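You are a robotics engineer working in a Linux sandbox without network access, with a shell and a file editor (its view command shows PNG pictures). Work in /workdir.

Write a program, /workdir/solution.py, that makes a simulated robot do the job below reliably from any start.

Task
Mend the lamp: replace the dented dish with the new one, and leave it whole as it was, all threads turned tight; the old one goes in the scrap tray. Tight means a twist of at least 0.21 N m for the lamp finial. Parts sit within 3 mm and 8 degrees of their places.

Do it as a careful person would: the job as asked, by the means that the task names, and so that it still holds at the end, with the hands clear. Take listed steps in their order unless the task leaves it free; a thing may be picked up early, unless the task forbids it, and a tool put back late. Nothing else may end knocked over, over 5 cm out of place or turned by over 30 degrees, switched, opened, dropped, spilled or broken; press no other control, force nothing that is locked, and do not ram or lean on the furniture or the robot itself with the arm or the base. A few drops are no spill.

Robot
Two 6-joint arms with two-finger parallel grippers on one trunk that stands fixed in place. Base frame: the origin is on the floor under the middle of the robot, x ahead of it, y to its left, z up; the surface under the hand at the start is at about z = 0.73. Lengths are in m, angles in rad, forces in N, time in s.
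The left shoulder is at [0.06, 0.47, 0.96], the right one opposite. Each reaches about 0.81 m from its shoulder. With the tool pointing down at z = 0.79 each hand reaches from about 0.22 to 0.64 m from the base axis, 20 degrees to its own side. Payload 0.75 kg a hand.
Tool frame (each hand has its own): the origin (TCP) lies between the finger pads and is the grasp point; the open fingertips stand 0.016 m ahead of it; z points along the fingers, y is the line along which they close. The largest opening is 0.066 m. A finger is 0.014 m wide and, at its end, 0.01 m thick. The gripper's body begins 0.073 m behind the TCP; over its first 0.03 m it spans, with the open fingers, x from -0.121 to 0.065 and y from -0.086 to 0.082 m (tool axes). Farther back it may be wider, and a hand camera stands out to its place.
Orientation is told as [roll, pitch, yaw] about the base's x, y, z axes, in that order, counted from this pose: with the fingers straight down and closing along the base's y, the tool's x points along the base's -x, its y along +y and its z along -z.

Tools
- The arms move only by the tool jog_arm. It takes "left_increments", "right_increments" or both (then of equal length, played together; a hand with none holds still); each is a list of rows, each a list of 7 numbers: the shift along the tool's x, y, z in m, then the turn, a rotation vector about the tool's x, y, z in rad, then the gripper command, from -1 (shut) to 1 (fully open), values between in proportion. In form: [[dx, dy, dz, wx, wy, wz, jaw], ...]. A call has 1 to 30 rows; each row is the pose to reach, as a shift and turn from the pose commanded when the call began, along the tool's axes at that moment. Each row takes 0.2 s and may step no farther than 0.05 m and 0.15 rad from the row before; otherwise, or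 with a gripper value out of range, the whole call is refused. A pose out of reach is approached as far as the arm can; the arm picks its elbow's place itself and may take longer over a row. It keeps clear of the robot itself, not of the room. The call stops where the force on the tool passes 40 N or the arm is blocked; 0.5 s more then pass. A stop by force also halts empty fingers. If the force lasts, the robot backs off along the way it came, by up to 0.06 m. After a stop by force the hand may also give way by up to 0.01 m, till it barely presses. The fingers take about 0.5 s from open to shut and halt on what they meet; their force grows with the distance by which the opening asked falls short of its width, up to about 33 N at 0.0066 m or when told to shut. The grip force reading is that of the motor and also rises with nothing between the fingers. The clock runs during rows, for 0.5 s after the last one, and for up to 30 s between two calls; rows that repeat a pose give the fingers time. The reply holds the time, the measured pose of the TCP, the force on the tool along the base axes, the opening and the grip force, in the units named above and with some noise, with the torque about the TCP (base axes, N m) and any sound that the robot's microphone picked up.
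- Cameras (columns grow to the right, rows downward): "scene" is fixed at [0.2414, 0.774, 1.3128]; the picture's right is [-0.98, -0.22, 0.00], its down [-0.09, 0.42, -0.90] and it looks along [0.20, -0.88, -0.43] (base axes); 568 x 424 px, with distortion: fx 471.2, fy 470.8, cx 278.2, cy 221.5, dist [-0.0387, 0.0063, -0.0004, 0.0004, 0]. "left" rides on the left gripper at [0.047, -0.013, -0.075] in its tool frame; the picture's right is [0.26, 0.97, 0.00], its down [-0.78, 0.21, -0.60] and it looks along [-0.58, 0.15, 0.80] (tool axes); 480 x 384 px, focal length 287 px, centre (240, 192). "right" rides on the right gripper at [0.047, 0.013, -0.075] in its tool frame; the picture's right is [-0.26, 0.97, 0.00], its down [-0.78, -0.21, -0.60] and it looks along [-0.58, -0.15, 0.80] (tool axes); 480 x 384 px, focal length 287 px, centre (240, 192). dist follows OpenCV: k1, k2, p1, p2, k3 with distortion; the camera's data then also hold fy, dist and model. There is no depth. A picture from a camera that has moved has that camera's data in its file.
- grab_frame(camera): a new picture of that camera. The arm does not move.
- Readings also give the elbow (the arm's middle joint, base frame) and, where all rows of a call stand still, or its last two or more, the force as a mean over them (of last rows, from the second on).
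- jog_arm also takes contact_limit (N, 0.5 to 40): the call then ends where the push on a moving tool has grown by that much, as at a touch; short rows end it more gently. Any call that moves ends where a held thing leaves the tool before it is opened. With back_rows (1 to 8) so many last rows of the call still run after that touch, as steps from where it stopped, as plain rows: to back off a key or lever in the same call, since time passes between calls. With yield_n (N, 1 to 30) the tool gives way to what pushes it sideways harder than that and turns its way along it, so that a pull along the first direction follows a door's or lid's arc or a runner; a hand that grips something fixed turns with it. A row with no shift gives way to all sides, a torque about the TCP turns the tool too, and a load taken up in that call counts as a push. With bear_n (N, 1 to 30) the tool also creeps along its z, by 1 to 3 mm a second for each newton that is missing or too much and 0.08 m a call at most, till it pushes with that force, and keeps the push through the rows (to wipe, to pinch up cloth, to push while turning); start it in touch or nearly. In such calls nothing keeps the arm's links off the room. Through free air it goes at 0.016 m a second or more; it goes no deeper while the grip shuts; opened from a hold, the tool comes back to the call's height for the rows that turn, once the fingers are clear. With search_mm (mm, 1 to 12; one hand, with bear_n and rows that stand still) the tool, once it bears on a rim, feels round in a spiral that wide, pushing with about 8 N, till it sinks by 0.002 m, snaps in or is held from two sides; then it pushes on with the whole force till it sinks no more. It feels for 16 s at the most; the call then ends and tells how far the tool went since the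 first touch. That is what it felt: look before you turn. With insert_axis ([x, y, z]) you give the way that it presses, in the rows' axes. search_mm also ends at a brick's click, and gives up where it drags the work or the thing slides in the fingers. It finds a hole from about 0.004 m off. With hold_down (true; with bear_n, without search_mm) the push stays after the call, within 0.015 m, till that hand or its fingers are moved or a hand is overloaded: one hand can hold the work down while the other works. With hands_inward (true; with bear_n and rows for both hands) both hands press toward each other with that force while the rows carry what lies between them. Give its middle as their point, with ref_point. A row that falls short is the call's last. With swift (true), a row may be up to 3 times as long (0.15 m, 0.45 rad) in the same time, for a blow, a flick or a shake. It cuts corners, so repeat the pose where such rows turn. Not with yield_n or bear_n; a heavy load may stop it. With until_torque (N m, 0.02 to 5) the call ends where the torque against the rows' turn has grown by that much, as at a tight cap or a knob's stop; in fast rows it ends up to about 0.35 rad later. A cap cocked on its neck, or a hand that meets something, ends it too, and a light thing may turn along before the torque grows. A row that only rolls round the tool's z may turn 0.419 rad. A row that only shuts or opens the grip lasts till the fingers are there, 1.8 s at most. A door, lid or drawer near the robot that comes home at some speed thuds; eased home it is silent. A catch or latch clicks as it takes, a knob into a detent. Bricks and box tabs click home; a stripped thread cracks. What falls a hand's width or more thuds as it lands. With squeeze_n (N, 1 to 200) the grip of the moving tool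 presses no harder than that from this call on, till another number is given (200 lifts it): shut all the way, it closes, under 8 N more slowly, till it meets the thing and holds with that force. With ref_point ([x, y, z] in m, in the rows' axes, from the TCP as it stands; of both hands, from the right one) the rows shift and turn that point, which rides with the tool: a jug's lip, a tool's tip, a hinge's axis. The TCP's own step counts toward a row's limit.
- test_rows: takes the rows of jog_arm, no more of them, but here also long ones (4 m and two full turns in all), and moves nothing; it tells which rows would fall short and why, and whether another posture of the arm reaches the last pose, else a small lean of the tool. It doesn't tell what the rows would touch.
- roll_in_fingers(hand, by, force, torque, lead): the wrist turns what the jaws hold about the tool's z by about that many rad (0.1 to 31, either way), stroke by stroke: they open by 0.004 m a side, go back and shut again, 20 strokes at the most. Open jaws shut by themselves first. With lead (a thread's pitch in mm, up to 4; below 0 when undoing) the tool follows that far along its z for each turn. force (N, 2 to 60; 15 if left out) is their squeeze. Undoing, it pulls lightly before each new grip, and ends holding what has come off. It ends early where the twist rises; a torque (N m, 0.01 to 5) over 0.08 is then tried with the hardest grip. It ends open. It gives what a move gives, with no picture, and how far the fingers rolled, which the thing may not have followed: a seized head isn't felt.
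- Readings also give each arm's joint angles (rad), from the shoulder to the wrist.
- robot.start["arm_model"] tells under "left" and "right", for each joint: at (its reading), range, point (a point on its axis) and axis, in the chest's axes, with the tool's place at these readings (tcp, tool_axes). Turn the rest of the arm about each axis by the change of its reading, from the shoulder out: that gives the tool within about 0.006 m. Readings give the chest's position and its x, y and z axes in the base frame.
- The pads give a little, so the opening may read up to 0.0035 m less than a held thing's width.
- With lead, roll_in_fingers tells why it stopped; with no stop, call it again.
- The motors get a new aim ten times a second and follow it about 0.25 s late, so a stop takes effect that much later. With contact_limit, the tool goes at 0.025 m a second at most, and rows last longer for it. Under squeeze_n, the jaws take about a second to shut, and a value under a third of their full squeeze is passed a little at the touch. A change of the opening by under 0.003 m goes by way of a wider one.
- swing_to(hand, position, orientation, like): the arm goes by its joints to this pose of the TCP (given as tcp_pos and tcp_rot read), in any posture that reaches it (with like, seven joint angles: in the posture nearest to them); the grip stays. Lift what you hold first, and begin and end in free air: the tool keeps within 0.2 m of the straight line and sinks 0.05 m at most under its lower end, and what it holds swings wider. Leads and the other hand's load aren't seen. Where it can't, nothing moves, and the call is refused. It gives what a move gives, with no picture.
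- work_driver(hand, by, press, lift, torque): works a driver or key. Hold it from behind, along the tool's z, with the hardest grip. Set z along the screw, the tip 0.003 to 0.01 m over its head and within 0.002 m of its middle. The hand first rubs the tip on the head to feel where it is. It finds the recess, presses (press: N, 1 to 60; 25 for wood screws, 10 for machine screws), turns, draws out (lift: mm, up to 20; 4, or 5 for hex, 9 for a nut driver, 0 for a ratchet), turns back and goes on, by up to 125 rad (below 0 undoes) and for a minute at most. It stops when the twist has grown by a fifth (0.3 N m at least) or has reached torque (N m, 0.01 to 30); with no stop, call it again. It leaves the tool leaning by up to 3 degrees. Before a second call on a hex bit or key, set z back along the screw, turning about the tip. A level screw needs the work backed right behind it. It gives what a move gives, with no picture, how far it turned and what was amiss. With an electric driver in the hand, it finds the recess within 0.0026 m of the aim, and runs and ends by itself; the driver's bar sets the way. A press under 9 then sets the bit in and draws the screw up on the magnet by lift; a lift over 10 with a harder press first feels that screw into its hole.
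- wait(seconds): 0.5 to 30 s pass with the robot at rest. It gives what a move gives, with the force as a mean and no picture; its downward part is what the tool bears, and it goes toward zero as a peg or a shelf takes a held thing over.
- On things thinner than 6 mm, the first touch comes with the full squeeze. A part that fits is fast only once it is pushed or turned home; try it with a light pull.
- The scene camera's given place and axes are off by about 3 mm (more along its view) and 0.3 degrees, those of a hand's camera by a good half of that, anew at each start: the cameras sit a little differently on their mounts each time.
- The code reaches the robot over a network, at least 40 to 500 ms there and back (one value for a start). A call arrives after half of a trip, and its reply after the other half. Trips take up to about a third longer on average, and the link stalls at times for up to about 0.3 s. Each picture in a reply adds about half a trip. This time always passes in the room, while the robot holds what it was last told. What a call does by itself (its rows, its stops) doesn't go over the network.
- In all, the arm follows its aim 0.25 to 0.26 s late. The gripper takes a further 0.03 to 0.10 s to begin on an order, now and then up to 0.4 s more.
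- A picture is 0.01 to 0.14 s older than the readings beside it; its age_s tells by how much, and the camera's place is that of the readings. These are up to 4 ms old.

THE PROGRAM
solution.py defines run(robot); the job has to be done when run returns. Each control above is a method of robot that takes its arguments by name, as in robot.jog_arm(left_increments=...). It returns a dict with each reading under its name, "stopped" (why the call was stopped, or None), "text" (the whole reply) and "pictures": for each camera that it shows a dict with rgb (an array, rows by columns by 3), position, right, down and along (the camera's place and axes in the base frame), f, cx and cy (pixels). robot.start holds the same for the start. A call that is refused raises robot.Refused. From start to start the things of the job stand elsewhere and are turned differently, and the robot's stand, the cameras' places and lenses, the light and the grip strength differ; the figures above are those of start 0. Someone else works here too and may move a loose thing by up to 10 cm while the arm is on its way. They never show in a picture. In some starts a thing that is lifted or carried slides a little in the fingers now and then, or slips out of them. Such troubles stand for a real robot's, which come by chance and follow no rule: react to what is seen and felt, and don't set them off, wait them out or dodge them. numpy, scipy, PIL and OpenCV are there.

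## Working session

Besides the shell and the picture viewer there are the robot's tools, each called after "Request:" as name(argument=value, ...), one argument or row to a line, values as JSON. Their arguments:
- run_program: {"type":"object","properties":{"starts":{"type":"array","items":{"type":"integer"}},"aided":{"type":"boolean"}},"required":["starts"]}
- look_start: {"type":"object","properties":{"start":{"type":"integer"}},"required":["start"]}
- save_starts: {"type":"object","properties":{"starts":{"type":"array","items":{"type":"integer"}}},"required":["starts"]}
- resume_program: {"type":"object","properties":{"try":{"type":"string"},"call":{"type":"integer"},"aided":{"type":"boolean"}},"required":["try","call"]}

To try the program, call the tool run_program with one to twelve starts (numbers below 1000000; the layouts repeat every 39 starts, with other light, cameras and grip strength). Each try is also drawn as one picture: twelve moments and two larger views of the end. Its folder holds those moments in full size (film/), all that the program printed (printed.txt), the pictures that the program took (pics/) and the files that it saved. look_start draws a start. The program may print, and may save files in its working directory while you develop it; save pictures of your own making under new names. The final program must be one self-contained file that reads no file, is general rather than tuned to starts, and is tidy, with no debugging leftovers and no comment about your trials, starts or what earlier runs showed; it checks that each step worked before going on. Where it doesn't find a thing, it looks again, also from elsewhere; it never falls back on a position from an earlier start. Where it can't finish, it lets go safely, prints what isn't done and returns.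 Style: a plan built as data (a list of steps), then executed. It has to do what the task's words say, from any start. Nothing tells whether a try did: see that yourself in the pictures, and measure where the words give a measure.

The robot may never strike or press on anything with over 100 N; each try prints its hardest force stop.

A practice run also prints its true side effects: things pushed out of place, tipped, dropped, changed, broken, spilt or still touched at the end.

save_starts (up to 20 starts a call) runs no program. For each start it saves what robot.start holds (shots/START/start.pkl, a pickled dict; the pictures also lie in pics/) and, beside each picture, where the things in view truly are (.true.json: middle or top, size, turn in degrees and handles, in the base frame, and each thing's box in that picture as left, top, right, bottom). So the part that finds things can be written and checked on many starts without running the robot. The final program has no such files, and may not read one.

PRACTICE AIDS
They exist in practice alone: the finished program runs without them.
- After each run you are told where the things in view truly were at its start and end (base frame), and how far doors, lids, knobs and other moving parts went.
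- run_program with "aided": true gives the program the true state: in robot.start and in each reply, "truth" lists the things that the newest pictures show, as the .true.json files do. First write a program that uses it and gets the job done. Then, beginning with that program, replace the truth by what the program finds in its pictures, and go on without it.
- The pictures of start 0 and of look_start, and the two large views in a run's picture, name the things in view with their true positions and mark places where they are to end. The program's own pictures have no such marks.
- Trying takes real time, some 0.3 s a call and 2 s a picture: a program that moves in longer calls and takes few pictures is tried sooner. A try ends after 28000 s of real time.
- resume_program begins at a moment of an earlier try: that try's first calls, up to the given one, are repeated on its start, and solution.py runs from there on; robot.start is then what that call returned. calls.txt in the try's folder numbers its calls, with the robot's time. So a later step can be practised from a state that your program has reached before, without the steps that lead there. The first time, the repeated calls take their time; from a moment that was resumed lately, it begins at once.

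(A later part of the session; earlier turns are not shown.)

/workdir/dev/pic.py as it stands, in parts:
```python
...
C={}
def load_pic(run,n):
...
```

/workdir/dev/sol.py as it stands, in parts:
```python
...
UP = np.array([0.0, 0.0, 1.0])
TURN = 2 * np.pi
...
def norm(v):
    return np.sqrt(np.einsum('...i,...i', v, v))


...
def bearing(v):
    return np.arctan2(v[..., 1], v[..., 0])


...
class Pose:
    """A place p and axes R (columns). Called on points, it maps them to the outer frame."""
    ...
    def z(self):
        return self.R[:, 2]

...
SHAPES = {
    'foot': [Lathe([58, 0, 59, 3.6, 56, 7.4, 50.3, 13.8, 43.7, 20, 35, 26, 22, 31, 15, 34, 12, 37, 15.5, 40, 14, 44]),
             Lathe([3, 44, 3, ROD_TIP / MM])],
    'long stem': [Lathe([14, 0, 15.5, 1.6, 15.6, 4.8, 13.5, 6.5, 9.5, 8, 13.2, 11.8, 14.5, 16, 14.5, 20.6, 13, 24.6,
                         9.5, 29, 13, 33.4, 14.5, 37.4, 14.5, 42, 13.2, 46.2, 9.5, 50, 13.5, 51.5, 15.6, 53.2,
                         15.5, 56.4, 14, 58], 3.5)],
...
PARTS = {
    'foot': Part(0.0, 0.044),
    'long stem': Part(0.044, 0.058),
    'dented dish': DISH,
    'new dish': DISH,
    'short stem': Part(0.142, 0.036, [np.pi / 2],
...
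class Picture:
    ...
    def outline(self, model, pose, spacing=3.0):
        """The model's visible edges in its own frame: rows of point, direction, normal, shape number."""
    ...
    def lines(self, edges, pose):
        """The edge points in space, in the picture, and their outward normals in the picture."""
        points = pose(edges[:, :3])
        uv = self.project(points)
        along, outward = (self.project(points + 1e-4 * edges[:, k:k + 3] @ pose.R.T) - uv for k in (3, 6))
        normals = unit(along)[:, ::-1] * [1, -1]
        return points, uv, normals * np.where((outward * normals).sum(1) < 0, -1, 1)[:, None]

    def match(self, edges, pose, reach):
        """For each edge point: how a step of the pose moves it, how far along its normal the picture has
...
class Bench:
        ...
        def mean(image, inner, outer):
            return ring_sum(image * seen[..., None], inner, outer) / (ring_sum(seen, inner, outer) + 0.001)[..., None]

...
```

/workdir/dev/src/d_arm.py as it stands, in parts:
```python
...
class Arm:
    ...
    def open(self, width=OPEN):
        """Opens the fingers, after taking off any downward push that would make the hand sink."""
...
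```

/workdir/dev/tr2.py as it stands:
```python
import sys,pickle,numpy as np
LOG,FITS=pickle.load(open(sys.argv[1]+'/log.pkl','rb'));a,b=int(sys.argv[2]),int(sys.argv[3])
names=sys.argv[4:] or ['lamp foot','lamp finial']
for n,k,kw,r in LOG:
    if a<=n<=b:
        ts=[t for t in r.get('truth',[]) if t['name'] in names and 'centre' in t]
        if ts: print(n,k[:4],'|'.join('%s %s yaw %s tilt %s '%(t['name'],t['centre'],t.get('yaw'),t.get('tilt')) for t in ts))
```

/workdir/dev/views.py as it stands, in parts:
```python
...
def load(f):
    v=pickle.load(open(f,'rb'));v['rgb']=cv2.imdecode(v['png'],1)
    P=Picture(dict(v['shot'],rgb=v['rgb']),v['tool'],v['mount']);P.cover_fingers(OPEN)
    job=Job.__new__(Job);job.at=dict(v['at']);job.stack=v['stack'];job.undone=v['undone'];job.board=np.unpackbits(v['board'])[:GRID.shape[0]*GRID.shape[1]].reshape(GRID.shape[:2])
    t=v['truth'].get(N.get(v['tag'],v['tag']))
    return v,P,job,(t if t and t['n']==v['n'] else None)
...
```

```bash
cd /workdir; awk '$1>=300' runs/036_start175/dev.txt | grep -v "  fit" | cut -c1-220 | head -70; python dev/tr2.py runs/036_start175 300 400 "lotus collar" | uniq -f2
```

```text
302   728  seen r finial [ 459.4 -229.6  747.1] err [ 0.4 -2.6  2.1] E [ 0.1 -0.9  0. ]
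302   728 ===== take off the collar
302   728 >> pick right collar 
304   736  seen r lamp [381.4 -22.7 746.8] err [ 1.4 -2.7  1.3] E [ 0.3 -0.8  0. ]
306   740  seen r lamp [380.9 -22.7 746.7] err [ 0.9 -2.7  1.2] E [ 0.3 -0.8  0. ]
310   748 >> park right 
311   755 STOP stopped in row 8 (right hand): the held thing left the tool; the commanded pose is now the measured one
311   755 TEXT ['heard: thud, thud']
311   755 PRINT Could not take off the collar: the collar slipped out of the fingers
316   762 >> review_top collar 
317   766 >> check_top right collar 
318   766  seen r lamp [381.8 -22.7 746.9] err [ 1.8 -2.7  1.4] E [ 0.3 -1.   0. ]
318   766 >> find right collar 
319   766  seen r collar [578.5 -18.7 767.6] err [254.5 136.3  22.6] E [ 0.3 -1.   0. ]
319   766 >> inspect right collar 
321   780  seen r collar [574.2  13.6 771.8] err [250.2 168.6  26.8] E [ 0.3 -1.   0. ]
321   780 >> retrieve collar STATE believed [578.   6. 770.] tilt 103 true [0.324, -0.155, 0.754] tilt 0 (call 321) r 196
321   780 >> make_room collar 
321   780 >> strip 
321   780 >> set_aside short stem
321   780 >> pick right short stem 
323   790  seen r lamp [381.8 -22.6 746.7] err [ 1.8 -2.6  1.2] E [ 0.3 -1.   0. ]
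325   795  seen r lamp [381.1 -22.4 747. ] err [ 1.1 -2.4  1.5] E [ 0.3 -0.8  0. ]
331   808 >> park right 
333   819 >> set_down right 
339   831  seen r short stem [ 254.8 -168.   747.6] err [ 2.8 -2.   2.6] E [ 0.3 -0.7 -0. ]
339   831 >> scrap dented dish
343   848  seen l tray [366.6 204.5 745.3] err [-3.4  2.5  0.3] E [-0.7  0.7 -0. ]
343   848 >> pick left dented dish 
345   855  seen l lamp [380.4 -17.4 745.6] err [0.4 2.6 0.1] E [-0.9  0.4 -0. ]
348   861  seen l lamp [380.8 -17.2 745.8] err [0.8 2.8 0.3] E [-0.9  0.6 -0. ]
357   884 >> set_down left 
366   900  seen l dented dish [368.8 202.1 749.7] err [-1.2  2.1  0.7] E [-0.5 -0.  -0. ]
368   904  seen l tray [365.8 202.7 746. ] err [-4.2  0.7  1. ] E [-1.2  0.9 -0. ]
369   904  seen l dented dish [371.3 202.6 750.6] err [1.3 2.6 1.6] E [-0.7 -0.4 -0. ]
369   904 >> shift collar STATE believed [578.   6. 770.] tilt 103 true [0.324, -0.155, 0.754] tilt 0 (call 369) r 196
369   904 PRINT Could not take off the collar: there is no way to get at the collar
374   913 >> retrieve collar STATE believed [578.   6. 770.] tilt 103 true [0.324, -0.155, 0.754] tilt 0 (call 374) r 196
374   913 >> make_room collar 
374   913 >> strip 
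374   913 >> shift collar STATE believed [578.   6. 770.] tilt 103 true [0.324, -0.155, 0.754] tilt 0 (call 374) r 196
374   913 PRINT Could not take off the collar: there is no way to get at the collar
379   920 >> retrieve collar STATE believed [578.   6. 770.] tilt 103 true [0.324, -0.155, 0.754] tilt 0 (call 379) r 196
379   920 >> make_room collar 
379   920 >> strip 
379   920 >> shift collar STATE believed [578.   6. 770.] tilt 103 true [0.324, -0.155, 0.754] tilt 0 (call 379) r 196
379   920 PRINT Could not take off the collar: there is no way to get at the collar
383   924 >> retrieve collar STATE believed [578.   6. 770.] tilt 103 true [0.324, -0.155, 0.754] tilt 0 (call 383) r 196
383   924 >> make_room collar 
383   924 >> strip 
383   924 >> shift collar STATE believed [578.   6. 770.] tilt 103 true [0.324, -0.155, 0.754] tilt 0 (call 383) r 196
383   924 PRINT Could not take off the collar: there is no way to get at the collar
387   928 >> retrieve collar STATE believed [578.   6. 770.] tilt 103 true [0.324, -0.155, 0.754] tilt 0 (call 387) r 196
387   928 >> make_room collar 
387   928 >> strip 
387   928 >> shift collar STATE believed [578.   6. 770.] tilt 103 true [0.324, -0.155, 0.754] tilt 0 (call 387) r 196
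387   928 PRINT Could not take off the collar: there is no way to get at the collar
391   933 >> retrieve collar STATE believed [578.   6. 770.] tilt 103 true [0.324, -0.155, 0.754] tilt 0 (call 391) r 196
391   933 >> make_room collar 
391   933 >> strip 
391   933 >> shift collar STATE believed [578.   6. 770.] tilt 103 true [0.324, -0.155, 0.754] tilt 0 (call 391) r 196
391   933 PRINT Could not take off the collar: there is no way to get at the collar
396   940 PRINT Not done: take off the collar; take off the short stem; lay the dented dish in the tray; put on the new dish; put on the short stem; put on the collar; screw on the finial; tighten the finial; take the ha
300 jog_ lotus collar [0.38, -0.02, 0.932] yaw -42.0 tilt 0 
309 jog_ lotus collar [0.379, -0.02, 0.976] yaw -42.0 tilt 0 
311 jog_ lotus collar [0.324, -0.155, 0.754] yaw -41.0 tilt 0 
```

View /workdir/runs/036_start175/film.png

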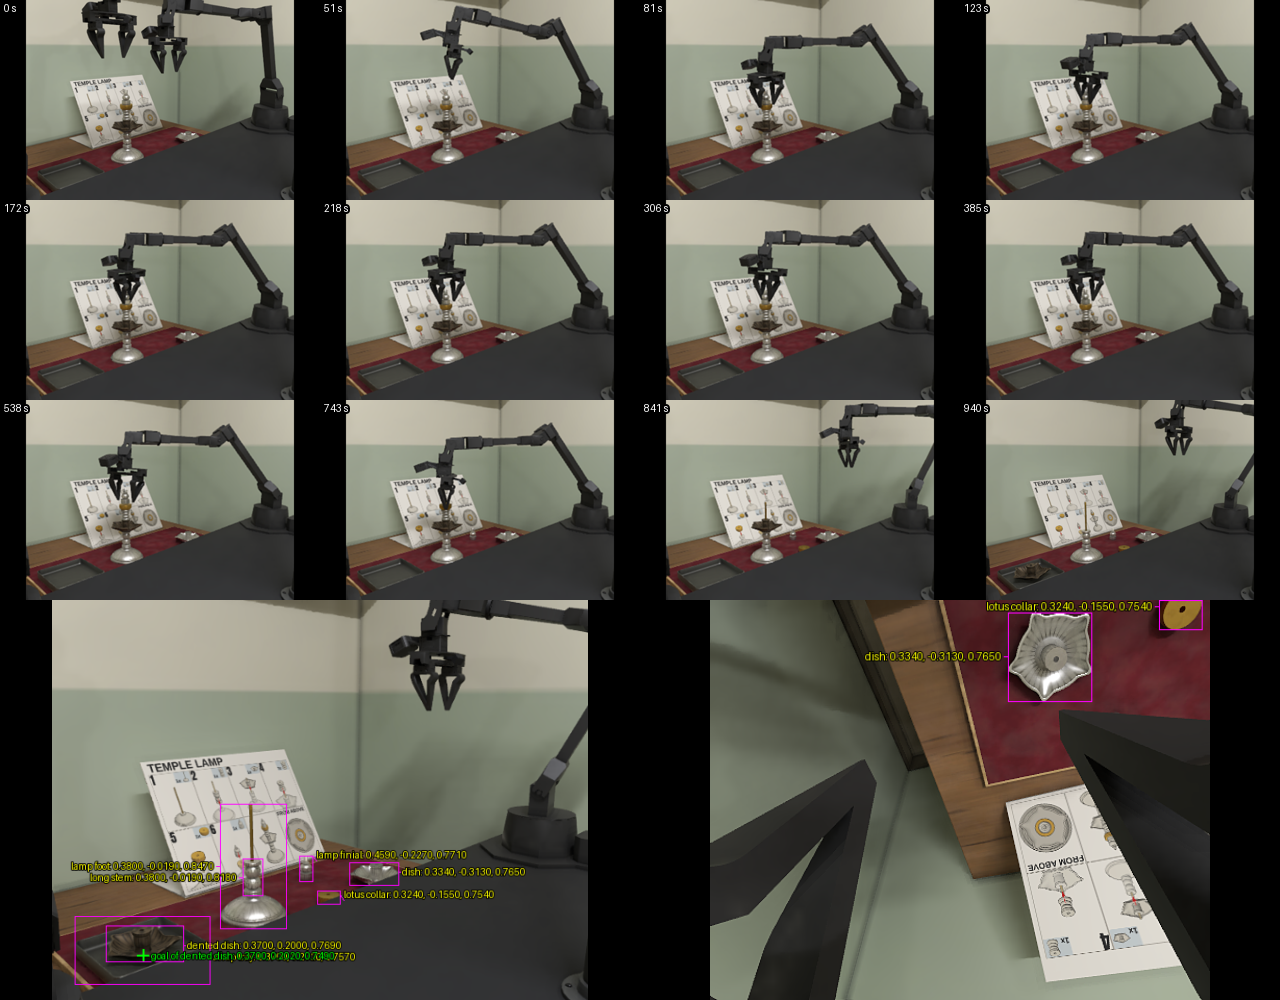

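```bash
cd /workdir; awk '$1>=318 && $1<=321' runs/036_start175/dev.txt | cut -c1-150; ls runs/036_start175/fits | grep "^3[12]"; cat dev/sheet.py
```

```text
318   766   fit foot+foot+longs+dented+short 0.66 386 d [0.  0.1 0.2] [ 0.   0.2 -0.3] 0.9s
318   766   fit foot+foot+longs+dented+short+collar 0.45 396 d [-0.  -0.2  0.1] [-0.1  0.2 -0.4] 0.9s
318   766  seen r lamp [381.8 -22.7 746.9] err [ 1.8 -2.7  1.4] E [ 0.3 -1.   0. ]
318   766 >> find right collar 
319   766   fit collar 0.31 42 d [  0.2 -11.9  -2.2] [-1.1  0.3 -0.9] 0.1s
319   766   fit collar 0.78 60 d [2.  0.2 1.6] [ 3.4 -3.2 99.1] 0.9s
319   766   fit collar 0.60 19 d [ 9.7 -9.7  5.6] [-0.4 -0.8 -0.8] 0.2s
319   766   fit collar 0.29 43 d [ -0.4 -10.3  -1.6] [-0.9  0.1 -0.7] 0.1s
319   766   fit collar 0.78 60 d [0.7 0.2 0.6] [ 3.6 -2.9 99.1] 0.9s
319   766   fit collar 0.51 19 d [ 6.8 -9.2  4.2] [-1.9  0.6 -0.7] 0.1s
319   766   fit collar 0.26 50 d [-5.6 -1.7 -3. ] [-0.5  0.7  0.3] 0.1s
319   766   fit collar 0.61 52 d [ 5.3 -0.3  1.3] [ -0.2 -15.1   0.7] 1.1s
319   766   fit collar 0.30 38 d [-4.9 -0.8 -1. ] [-0.4 -2.6  0.5] 0.3s
319   766   fit collar 0.24 51 d [-6.7  1.1 -1.4] [0.  0.6 0.4] 0.2s
319   766   fit collar 0.62 51 d [0.4 0.1 0.2] [  0.  -14.9   0.6] 1.1s
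319   766   fit collar 0.21 37 d [-7.4  2.  -1. ] [0.4 5.2 0.3] 0.2s
319   766  seen r collar [578.5 -18.7 767.6] err [254.5 136.3  22.6] E [ 0.3 -1.   0. ]
319   766 >> inspect right collar 
321   780   fit collar 0.23 140 d [  3.9 -16.    3. ] [-0.4 -0.2 -0.1] 0.2s
321   780   fit collar 0.70 130 d [ 0.9 15.5  1.4] [  7.3  11.5 -64.2] 2.1s
321   780   fit collar 0.22 106 d [  4.7 -15.4   9.9] [-1.3 -1.2  0.2] 0.4s
321   780   fit collar 0.08 128 d [-6.  11.7  2.3] [1.  0.4 0.6] 0.3s
321   780   fit collar 0.70 130 d [0.4 0.4 0.6] [  7.2  11.6 -64.1] 1.7s
321   780   fit collar 0.10 96 d [-2.8  6.4  1.3] [1.5 1.7 0.3] 0.2s
321   780  seen r collar [574.2  13.6 771.8] err [250.2 168.6  26.8] E [ 0.3 -1.   0. ]
321   780 >> retrieve collar STATE believed [578.   6. 770.] tilt 103 true [0.324, -0.155, 0.754] tilt 0 (call 321) r 196
321   780 >> make_room collar 
321   780 >> strip 
321   780 >> set_aside short stem
321   780 >> pick right short stem 
310_075_collar.jpg
310_076_collar.jpg
318_077_foot+foot+longs+dented+short.jpg
318_078_foot+foot+longs+dented+short+collar.jpg
319_079_collar.jpg
319_080_collar.jpg
319_081_collar.jpg
319_083_collar.jpg
319_084_collar.jpg
319_086_collar.jpg
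319_087_collar.jpg
319_089_collar.jpg
321_092_collar.jpg
321_095_collar.jpg
323_097_foot+foot+longs+dented+short.jpg
325_098_foot+foot+longs+dented+short.jpg
import sys,glob,cv2,numpy as np,os
def sheet(files,out,cols=4,w=480,h=384):
    ims=[]
    for f in files:
        im=cv2.imread(f) if isinstance(f,str) else f
        im=cv2.resize(im,(w,h),interpolation=cv2.INTER_AREA if im.shape[1]>w else cv2.INTER_CUBIC)
        if isinstance(f,str): cv2.putText(im,os.path.basename(f)[:-4],(3,14),0,0.5,(0,255,255),1)
        ims.append(im)
    while len(ims)%cols: ims.append(ims[0]*0)
    cv2.imwrite(out,np.vstack([np.hstack(ims[i:i+cols]) for i in range(0,len(ims),cols)]))
if __name__=='__main__':
    fs=[f for f in sys.argv[2:] if '/000_' not in f]
    sheet(fs,'/workdir/dev/s.png',int(sys.argv[1]))
```

```bash
cd /workdir; python dev/sheet.py 3 runs/036_start175/fits/{319_083,319_089,321_095}*
```

```text
(no output)
```

View /workdir/dev/s.png

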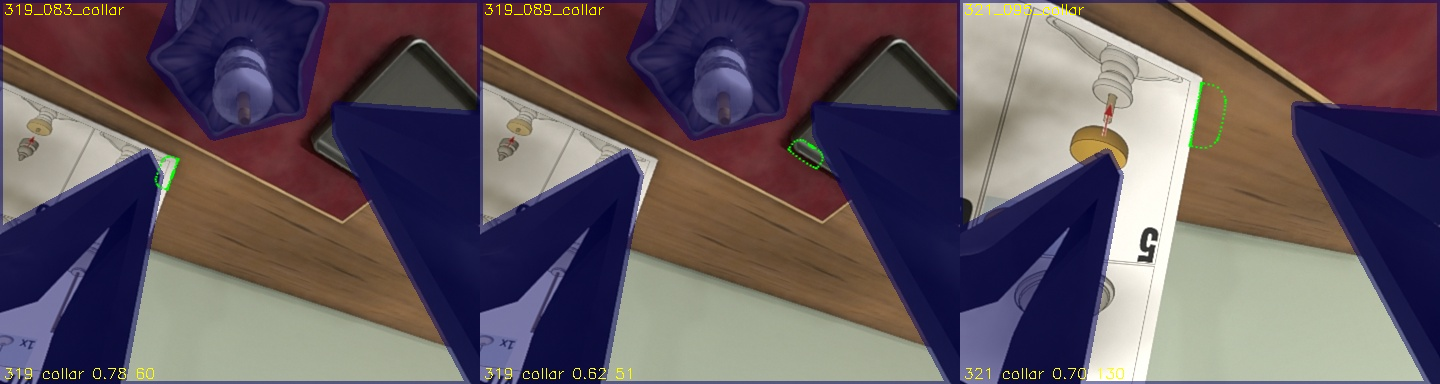

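```bash
cd /workdir; cat dev/pic.py; ls runs | tr '\n' ' '
```

```text
import sys,glob,pickle,json;sys.path.insert(0,'/workdir/dev')
import numpy as np,cv2,sol
from sol import *
np.set_printoptions(precision=1,suppress=True,linewidth=200)
C={}
def load_pic(run,n):
    if run not in C: C[run]=pickle.load(open(run+'/log.pkl','rb'))
    LOG,FITS=C[run];F=next(f for f in FITS if f['pic']==n)
    k=sum(1 for m,kind,_,_ in LOG if kind=='grab_frame' and m<=n)
    f=sorted([x for x in glob.glob(run+'/pics/*.png') if '/000_' not in x],key=lambda x:int(x.split('/')[-1].split('_')[0]))
    f=f[k-1];j=json.load(open(f[:-3]+'json'));rgb=cv2.imread(f)[:,:,::-1].copy()
    tool=Pose(*F['tool']);P=Picture(dict(rgb=rgb,f=j['f'],cx=j['cx'],cy=j['cy']),tool,tool.inv@Pose(*F['camera']));P.free=cv2.imdecode(F['free'],0)
    return P,F
002_start1 004_start0 005_start0 006_start0 007_start0 008_start0 009_start0 010_start0 011_start0 012_start0 013_start0 013_start39 014_start0 014_start39 015_start0 015_start4 015_start5 016_start4 016_start7 017_start0 018_start0 018_start1 018_start2 018_start8 019_start0 019_start4 020_start0 020_start4 021_start0 021_start3 022_start12 022_start2 022_start22 022_start3 022_start35 022_start5 022_start8 022_start9 023_start0 023_start1 023_start12 023_start16 023_start19 023_start22 023_start25 023_start26 023_start35 023_start5 023_start7 023_start8 024_start0 025_start41 025_start42 025_start43 025_start45 025_start48 025_start49 025_start52 025_start53 025_start54 025_start59 025_start62 025_start74 026_start48 027_start41 027_start48 027_start49 027_start53 027_start59 027_start62 028_start16 028_start41 028_start48 028_start49 028_start59 028_start62 029_start1 029_start16 029_start22 029_start25 029_start48 029_start7 030_start0 030_start10 030_start12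 030_start13 030_start14 030_start15 030_start2 030_start3 030_start4 030_start5 030_start6 030_start9 031_start120 031_start121 032_start0 032_start10 032_start11 032_start12 032_start16 032_start2 032_start22 032_start25 032_start28 032_start3 032_start31 032_start5 033_start11 033_start13 033_start14 033_start15 033_start16 033_start22 033_start27 033_start28 033_start31 033_start4 033_start6 033_start9 034_start130 034_start131 034_start132 034_start134 034_start136 034_start137 034_start138 034_start140 034_start141 034_start143 034_start146 034_start153 035_start130 035_start131 035_start132 035_start137 036_start130 036_start134 036_start138 036_start140 036_start143 036_start146 036_start153 036_start157 036_start161 036_start164 036_start166 036_start175 
```

```bash
cd /workdir; cat > dev/round_eval.py <<'E'
import sys,glob,pickle,json;sys.path.insert(0,'/workdir/dev')
from pic import *
import pic
N={'new dish':'dish','dented dish':'dented dish','short stem':'short stem','collar':'lotus collar','finial':'lamp finial'}
rows=[]
for run in sorted(glob.glob('runs/03[2346]_*')):
    pic.C.clear();LOG,FITS=pickle.load(open(run+'/log.pkl','rb'));pic.C[run]=(LOG,FITS);cache={}
    truth={};at={}
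    for n,k,kw,r in LOG:
        for t in r.get('truth',[]):
            if 'centre' in t: truth[t['name']]=t
        at[n]=dict(truth)
    for i,F in enumerate(FITS):
        names={d[0][0] for d in F['model'] if d[0]}
        if not names or not names<=set(N) or F['fit'][2]<.36: continue
        name='new dish' if 'new dish' in names else names.pop()
        if np.sqrt(F['spread'][1,1])<.0035 and np.sqrt(F['spread'][3,3])>0.012 and np.sqrt(F['spread'][3,3])<.1 and len(F['priors'])==1 and norm(F['fit'][0]-F['tool'][0])<.07: continue
        if norm(F['fit'][0]-F['tool'][0])<.06: continue
        t=at.get(F['pic'],{}).get(N[name])
        if not t: continue
        if F['pic'] not in cache: cache={F['pic']:load_pic(run,F['pic'])[0]}
        P=cache[F['pic']];P.free=cv2.imdecode(F['free'],0);P.tool=Pose(*F['tool']);P.camera=Pose(*F['camera'])
        model=[(SHAPES[d[0]][d[1]],lv) for d,lv in F['model']];pose=Pose(*F['fit'][:2])
        c=pose((model[0][1]+PARTS[name].height/2)*UP)
        e=P.outline(model,pose)
        if len(e)<8: continue
        _,offset,sure,redder,shown=P.match(e,pose,2);_,uv,nr=P.lines(e,pose)
        good=shown*sure*np.exp(-.5*(offset/.9)**2);sil=e[:,6:9].any(1)
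        sec=(np.round(bearing(nr)/(TURN/6))%6).astype(int)
        a=[good[sil&shown&(sec==s)].sum()/max((sil&shown&(sec==s)).sum(),2) for s in range(6)]
        merit=good@(1+.8*redder)-.25*shown.sum()
        rows.append((run,F['pic'],i+1,name,norm(c-t['centre']),F['fit'][2],int(shown.sum()),merit,np.mean(a),good@redder/max((sil&shown).sum(),1),np.degrees(np.arccos(np.clip(pose.z[2],-1,1))),t.get('tilt',0),shown.mean()))
pickle.dump(rows,open('dev/round_rows.pkl','wb'))
E
OMP_NUM_THREADS=1 timeout 570 python dev/round_eval.py; python - <<'E'
import pickle,numpy as np
R=pickle.load(open('/workdir/dev/round_rows.pkl','rb'));print(len(R))
for name in ['collar','short stem','finial','new dish','dented dish']:
    T=np.array([r[4:] for r in R if r[3]==name]);conv=(T[:,1]>(.5 if 'dish' not in name else .4))&(T[:,3]>22)
    t=T[conv&(T[:,0]<.025)];f=T[conv&(T[:,0]>.05)]
    print(name,'true',len(t),np.percentile(t[:,4],[0,1,5,10,25,50]).round(2),'false',len(f),np.sort(f[:,4])[::-1][:14].round(2))
E
```

```text
1176
collar true 194 [0.13 0.3  0.51 0.57 0.64 0.74] false 14 [0.37 0.35 0.33 0.33 0.32 0.32 0.31 0.31 0.3  0.29 0.24 0.23 0.18 0.18]
short stem true 155 [0.45 0.51 0.58 0.62 0.7  0.75] false 0 []
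finial true 186 [0.35 0.45 0.56 0.58 0.63 0.68] false 0 []
new dish true 158 [0.37 0.44 0.51 0.63 0.68 0.74] false 5 [0.51 0.5  0.47 0.45 0.42]
dented dish true 129 [0.34 0.36 0.39 0.45 0.48 0.56] false 20 [0.62 0.61 0.61 0.6  0.58 0.57 0.57 0.56 0.56 0.56 0.55 0.54 0.51 0.5 ]
```

```bash
cd /workdir; python - <<'E'
import pickle,numpy as np
R=pickle.load(open('/workdir/dev/round_rows.pkl','rb'))
for r in R:
    conv=r[5]>(.5 if 'dish' not in r[3] else .4) and r[7]>22
    if conv and (r[4]>.05 or r[8]<.45): print(r[0][5:],r[1],r[2],r[3],'err %.0f sc %.2f n %d mer %.0f round %.2f red %.2f tilt %.0f/%s shown %.2f'%(r[4]*1000,*r[5:]))
E
```

```text
032_start16 5 8 new dish err 22 sc 0.64 n 71 mer 42 round 0.45 red 0.42 tilt 1/0 shown 0.57
032_start2 196 103 new dish err 284 sc 0.47 n 126 mer 42 round 0.42 red 0.14 tilt 178/0 shown 1.00
032_start25 6 18 new dish err 53 sc 0.52 n 131 mer 54 round 0.50 red 0.32 tilt 0/0 shown 1.00
032_start3 128 66 collar err 14 sc 0.50 n 139 mer 43 round 0.44 red 0.30 tilt 2/180 shown 1.00
033_start13 148 89 collar err 70 sc 0.64 n 61 mer 27 round 0.35 red 0.14 tilt 110/0 shown 0.75
033_start13 215 158 dented dish err 233 sc 0.50 n 141 mer 52 round 0.45 red 0.28 tilt 1/0 shown 1.00
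033_start13 215 159 dented dish err 234 sc 0.52 n 86 mer 46 round 0.49 red 0.43 tilt 174/0 shown 1.00
033_start13 215 160 dented dish err 234 sc 0.48 n 140 mer 48 round 0.43 red 0.27 tilt 0/0 shown 1.00
033_start13 215 161 dented dish err 234 sc 0.50 n 86 mer 43 round 0.48 red 0.42 tilt 173/0 shown 1.00
033_start13 215 165 dented dish err 14 sc 0.47 n 89 mer 39 round 0.45 red 0.35 tilt 178/0 shown 1.00
033_start13 217 171 dented dish err 18 sc 0.45 n 189 mer 77 round 0.45 red 0.36 tilt 178/0 shown 1.00
033_start13 217 173 dented dish err 18 sc 0.44 n 188 mer 75 round 0.45 red 0.35 tilt 178/0 shown 1.00
033_start14 10 40 new dish err 119 sc 0.41 n 97 mer 23 round 0.45 red 0.20 tilt 0/0 shown 0.68
033_start14 206 138 collar err 208 sc 0.50 n 71 mer 28 round 0.30 red 0.34 tilt 95/0 shown 1.00
033_start14 206 141 collar err 204 sc 0.51 n 72 mer 29 round 0.32 red 0.34 tilt 94/0 shown 1.00
033_start14 208 144 collar err 188 sc 0.52 n 119 mer 49 round 0.33 red 0.31 tilt 93/0 shown 1.00
033_start14 208 147 collar err 189 sc 0.51 n 119 mer 47 round 0.32 red 0.30 tilt 93/0 shown 1.00
033_start14 253 177 short stem err 9 sc 0.53 n 279 mer 86 round 0.45 red 0.06 tilt 1/0 shown 1.00
033_start14 340 241 dented dish err 822 sc 0.58 n 127 mer 66 round 0.60 red 0.43 tilt 3/0 shown 1.00
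033_start14 340 242 dented dish err 820 sc 0.56 n 81 mer 49 round 0.54 red 0.49 tilt 177/0 shown 1.00
033_start14 340 243 dented dish err 814 sc 0.56 n 124 mer 59 round 0.61 red 0.39 tilt 1/0 shown 1.00
033_start14 340 244 dented dish err 814 sc 0.57 n 78 mer 48 round 0.55 red 0.50 tilt 176/0 shown 1.00
033_start14 342 253 dented dish err 809 sc 0.59 n 296 mer 149 round 0.61 red 0.34 tilt 1/0 shown 0.99
033_start14 342 254 dented dish err 809 sc 0.52 n 183 mer 94 round 0.48 red 0.41 tilt 177/0 shown 0.99
033_start14 342 255 dented dish err 809 sc 0.61 n 296 mer 151 round 0.62 red 0.35 tilt 1/0 shown 0.99
033_start14 342 256 dented dish err 809 sc 0.52 n 183 mer 94 round 0.48 red 0.41 tilt 177/0 shown 0.99
033_start15 6 18 new dish err 55 sc 0.42 n 90 mer 26 round 0.47 red 0.25 tilt 1/0 shown 0.76
033_start15 10 38 new dish err 50 sc 0.49 n 128 mer 52 round 0.51 red 0.36 tilt 2/0 shown 1.00
033_start15 186 119 collar err 280 sc 0.61 n 46 mer 24 round 0.33 red 0.39 tilt 88/180 shown 1.00
033_start15 317 197 dented dish err 14 sc 0.47 n 97 mer 32 round 0.40 red 0.25 tilt 1/0 shown 0.81
033_start15 317 199 dented dish err 12 sc 0.47 n 94 mer 31 round 0.38 red 0.26 tilt 0/0 shown 0.80
033_start15 317 201 dented dish err 339 sc 0.53 n 117 mer 53 round 0.56 red 0.41 tilt 2/0 shown 0.94
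033_start15 317 202 dented dish err 339 sc 0.56 n 76 mer 43 round 0.57 red 0.44 tilt 177/0 shown 0.95
033_start15 317 203 dented dish err 340 sc 0.53 n 117 mer 54 round 0.56 red 0.39 tilt 1/0 shown 0.95
033_start15 317 204 dented dish err 340 sc 0.57 n 73 mer 44 round 0.56 red 0.48 tilt 178/0 shown 0.96
033_start15 319 209 dented dish err 332 sc 0.55 n 301 mer 132 round 0.57 red 0.32 tilt 0/0 shown 1.00
033_start15 319 210 dented dish err 331 sc 0.50 n 186 mer 96 round 0.50 red 0.44 tilt 179/0 shown 1.00
033_start15 319 211 dented dish err 332 sc 0.55 n 301 mer 133 round 0.58 red 0.32 tilt 0/0 shown 1.00
033_start15 319 212 dented dish err 331 sc 0.50 n 186 mer 96 round 0.51 red 0.44 tilt 179/0 shown 1.00
033_start27 173 96 collar err 7 sc 0.55 n 64 mer 29 round 0.35 red 0.35 tilt 0/180 shown 0.78
033_start27 204 120 collar err 0 sc 0.54 n 126 mer 52 round 0.30 red 0.26 tilt 0/180 shown 1.00
033_start27 390 225 dented dish err 15 sc 0.43 n 165 mer 38 round 0.37 red 0.13 tilt 3/0 shown 1.00
033_start27 390 227 dented dish err 15 sc 0.41 n 163 mer 34 round 0.34 red 0.11 tilt 1/0 shown 1.00
033_start27 393 237 dented dish err 10 sc 0.41 n 292 mer 62 round 0.36 red 0.13 tilt 3/0 shown 1.00
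033_start4 171 96 collar err 2 sc 0.58 n 56 mer 27 round 0.28 red 0.36 tilt 0/180 shown 0.70
033_start4 264 139 dented dish err 6 sc 0.42 n 127 mer 45 round 0.44 red 0.32 tilt 175/0 shown 1.00
033_start4 264 141 dented dish err 4 sc 0.43 n 123 mer 47 round 0.39 red 0.36 tilt 177/0 shown 1.00
033_start4 267 150 dented dish err 10 sc 0.53 n 305 mer 120 round 0.44 red 0.26 tilt 2/0 shown 1.00
033_start4 267 152 dented dish err 11 sc 0.52 n 305 mer 117 round 0.43 red 0.26 tilt 1/0 shown 1.00
033_start9 305 175 dented dish err 12 sc 0.47 n 118 mer 41 round 0.38 red 0.21 tilt 176/0 shown 0.86
033_start9 305 177 dented dish err 12 sc 0.48 n 117 mer 39 round 0.37 red 0.20 tilt 176/0 shown 0.85
034_start130 10 38 new dish err 31 sc 0.62 n 38 mer 24 round 0.31 red 0.64 tilt 0/0 shown 0.27
034_start136 172 80 dented dish err 3 sc 0.62 n 425 mer 157 round 0.44 red 0.00 tilt 2/0 shown 0.87
034_start140 118 63 collar err 77 sc 0.55 n 56 mer 25 round 0.37 red 0.31 tilt 101/180 shown 1.00
034_start140 118 69 collar err 110 sc 0.57 n 54 mer 25 round 0.23 red 0.33 tilt 88/180 shown 1.00
034_start141 5 8 new dish err 25 sc 0.57 n 69 mer 36 round 0.43 red 0.37 tilt 0/0 shown 0.55
034_start143 194 91 dented dish err 6 sc 0.61 n 461 mer 166 round 0.45 red 0.00 tilt 1/0 shown 0.91
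034_start146 183 109 collar err 8 sc 0.51 n 129 mer 39 round 0.13 red 0.10 tilt 1/180 shown 0.75
036_start140 127 64 collar err 75 sc 0.54 n 56 mer 23 round 0.29 red 0.29 tilt 101/180 shown 1.00
036_start140 127 70 collar err 108 sc 0.54 n 54 mer 24 round 0.24 red 0.33 tilt 88/180 shown 1.00
036_start146 160 84 collar err 43 sc 0.71 n 73 mer 27 round 0.26 red 0.10 tilt 99/0 shown 1.00
036_start161 180 84 new dish err 13 sc 0.56 n 347 mer 117 round 0.37 red 0.07 tilt 3/0 shown 0.88
036_start164 348 97 dented dish err 5 sc 0.45 n 424 mer 83 round 0.44 red 0.00 tilt 4/0 shown 0.90
036_start166 306 127 finial err 10 sc 0.57 n 44 mer 25 round 0.40 red 0.34 tilt 1/0 shown 0.56
036_start166 306 129 finial err 10 sc 0.57 n 44 mer 25 round 0.35 red 0.34 tilt 0/0 shown 0.56
036_start175 319 80 collar err 292 sc 0.78 n 59 mer 32 round 0.31 red 0.00 tilt 86/0 shown 0.84
036_start175 319 83 collar err 293 sc 0.78 n 60 mer 32 round 0.31 red 0.00 tilt 86/0 shown 0.86
036_start175 321 92 collar err 301 sc 0.70 n 130 mer 59 round 0.18 red 0.00 tilt 103/0 shown 1.00
036_start175 321 95 collar err 301 sc 0.70 n 130 mer 59 round 0.18 red 0.00 tilt 103/0 shown 1.00
```

```bash
cd /workdir; ls dev dev/src; wc -l dev/src/*; cat dev/build.sh; cat dev/slips.json
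```

```text
dev:
__pycache__
b.png
build.sh
bundle0.py
bundle1.py
catch.py
data.py
driver.py
ed.py
ev_spot.py
exp1.py
exp2.py
exp3.py
exp4.py
exp5.py
feas.py
fing.py
harness.py
kin.py
lag.py
lag2.py
lay.py
layouts.json
leans.py
log.py
logq.py
mock.py
mockrec.py
old_solution.py
ov.py
pic.py
plot.py
pp.sh
probe_drop.py
reach.py
rect.py
rel.py
rim.py
round_eval.py
round_rows.pkl
s.png
sheet.py
sheet0.png
sheet1.png
sheet2.png
sheet3.png
slips.json
slipstat.py
sol.py
src
src_bak1
src_bak2
src_bak3
src_bak4
src_bak5
src_bak6
sum.py
survey.py
tight.py
top.py
tr.py
tr2.py
turns.py
views.py
vis.py
vt.py
walk.py

dev/src:
a_geom.py
b_shapes.py
c_vision.py
d_arm.py
e_job.py
f_handle.py
g_steps.py
   93 dev/src/a_geom.py
  200 dev/src/b_shapes.py
  159 dev/src/c_vision.py
  293 dev/src/d_arm.py
  312 dev/src/e_job.py
  443 dev/src/f_handle.py
  343 dev/src/g_steps.py
 1843 total
#!/bin/bash
cd /workdir/dev; cat src/*.py > sol.py
{"134": {"1": 0.025}, "130": {"1": 0.04, "3": 0.13}, "143": {"1": 0.03, "3": 0.15}, "140": {"2": 0.12, "3": 0.11}, "146": {"2": 0.075, "4": 0.15},
 "157": {"8": 0.30}, "164": {"5": 0.2}, "175": {"4": 0.08}, "161": {"5": 0.1, "7": 0.05}, "166": {"6": 0.03, "8": 0.05}}
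```

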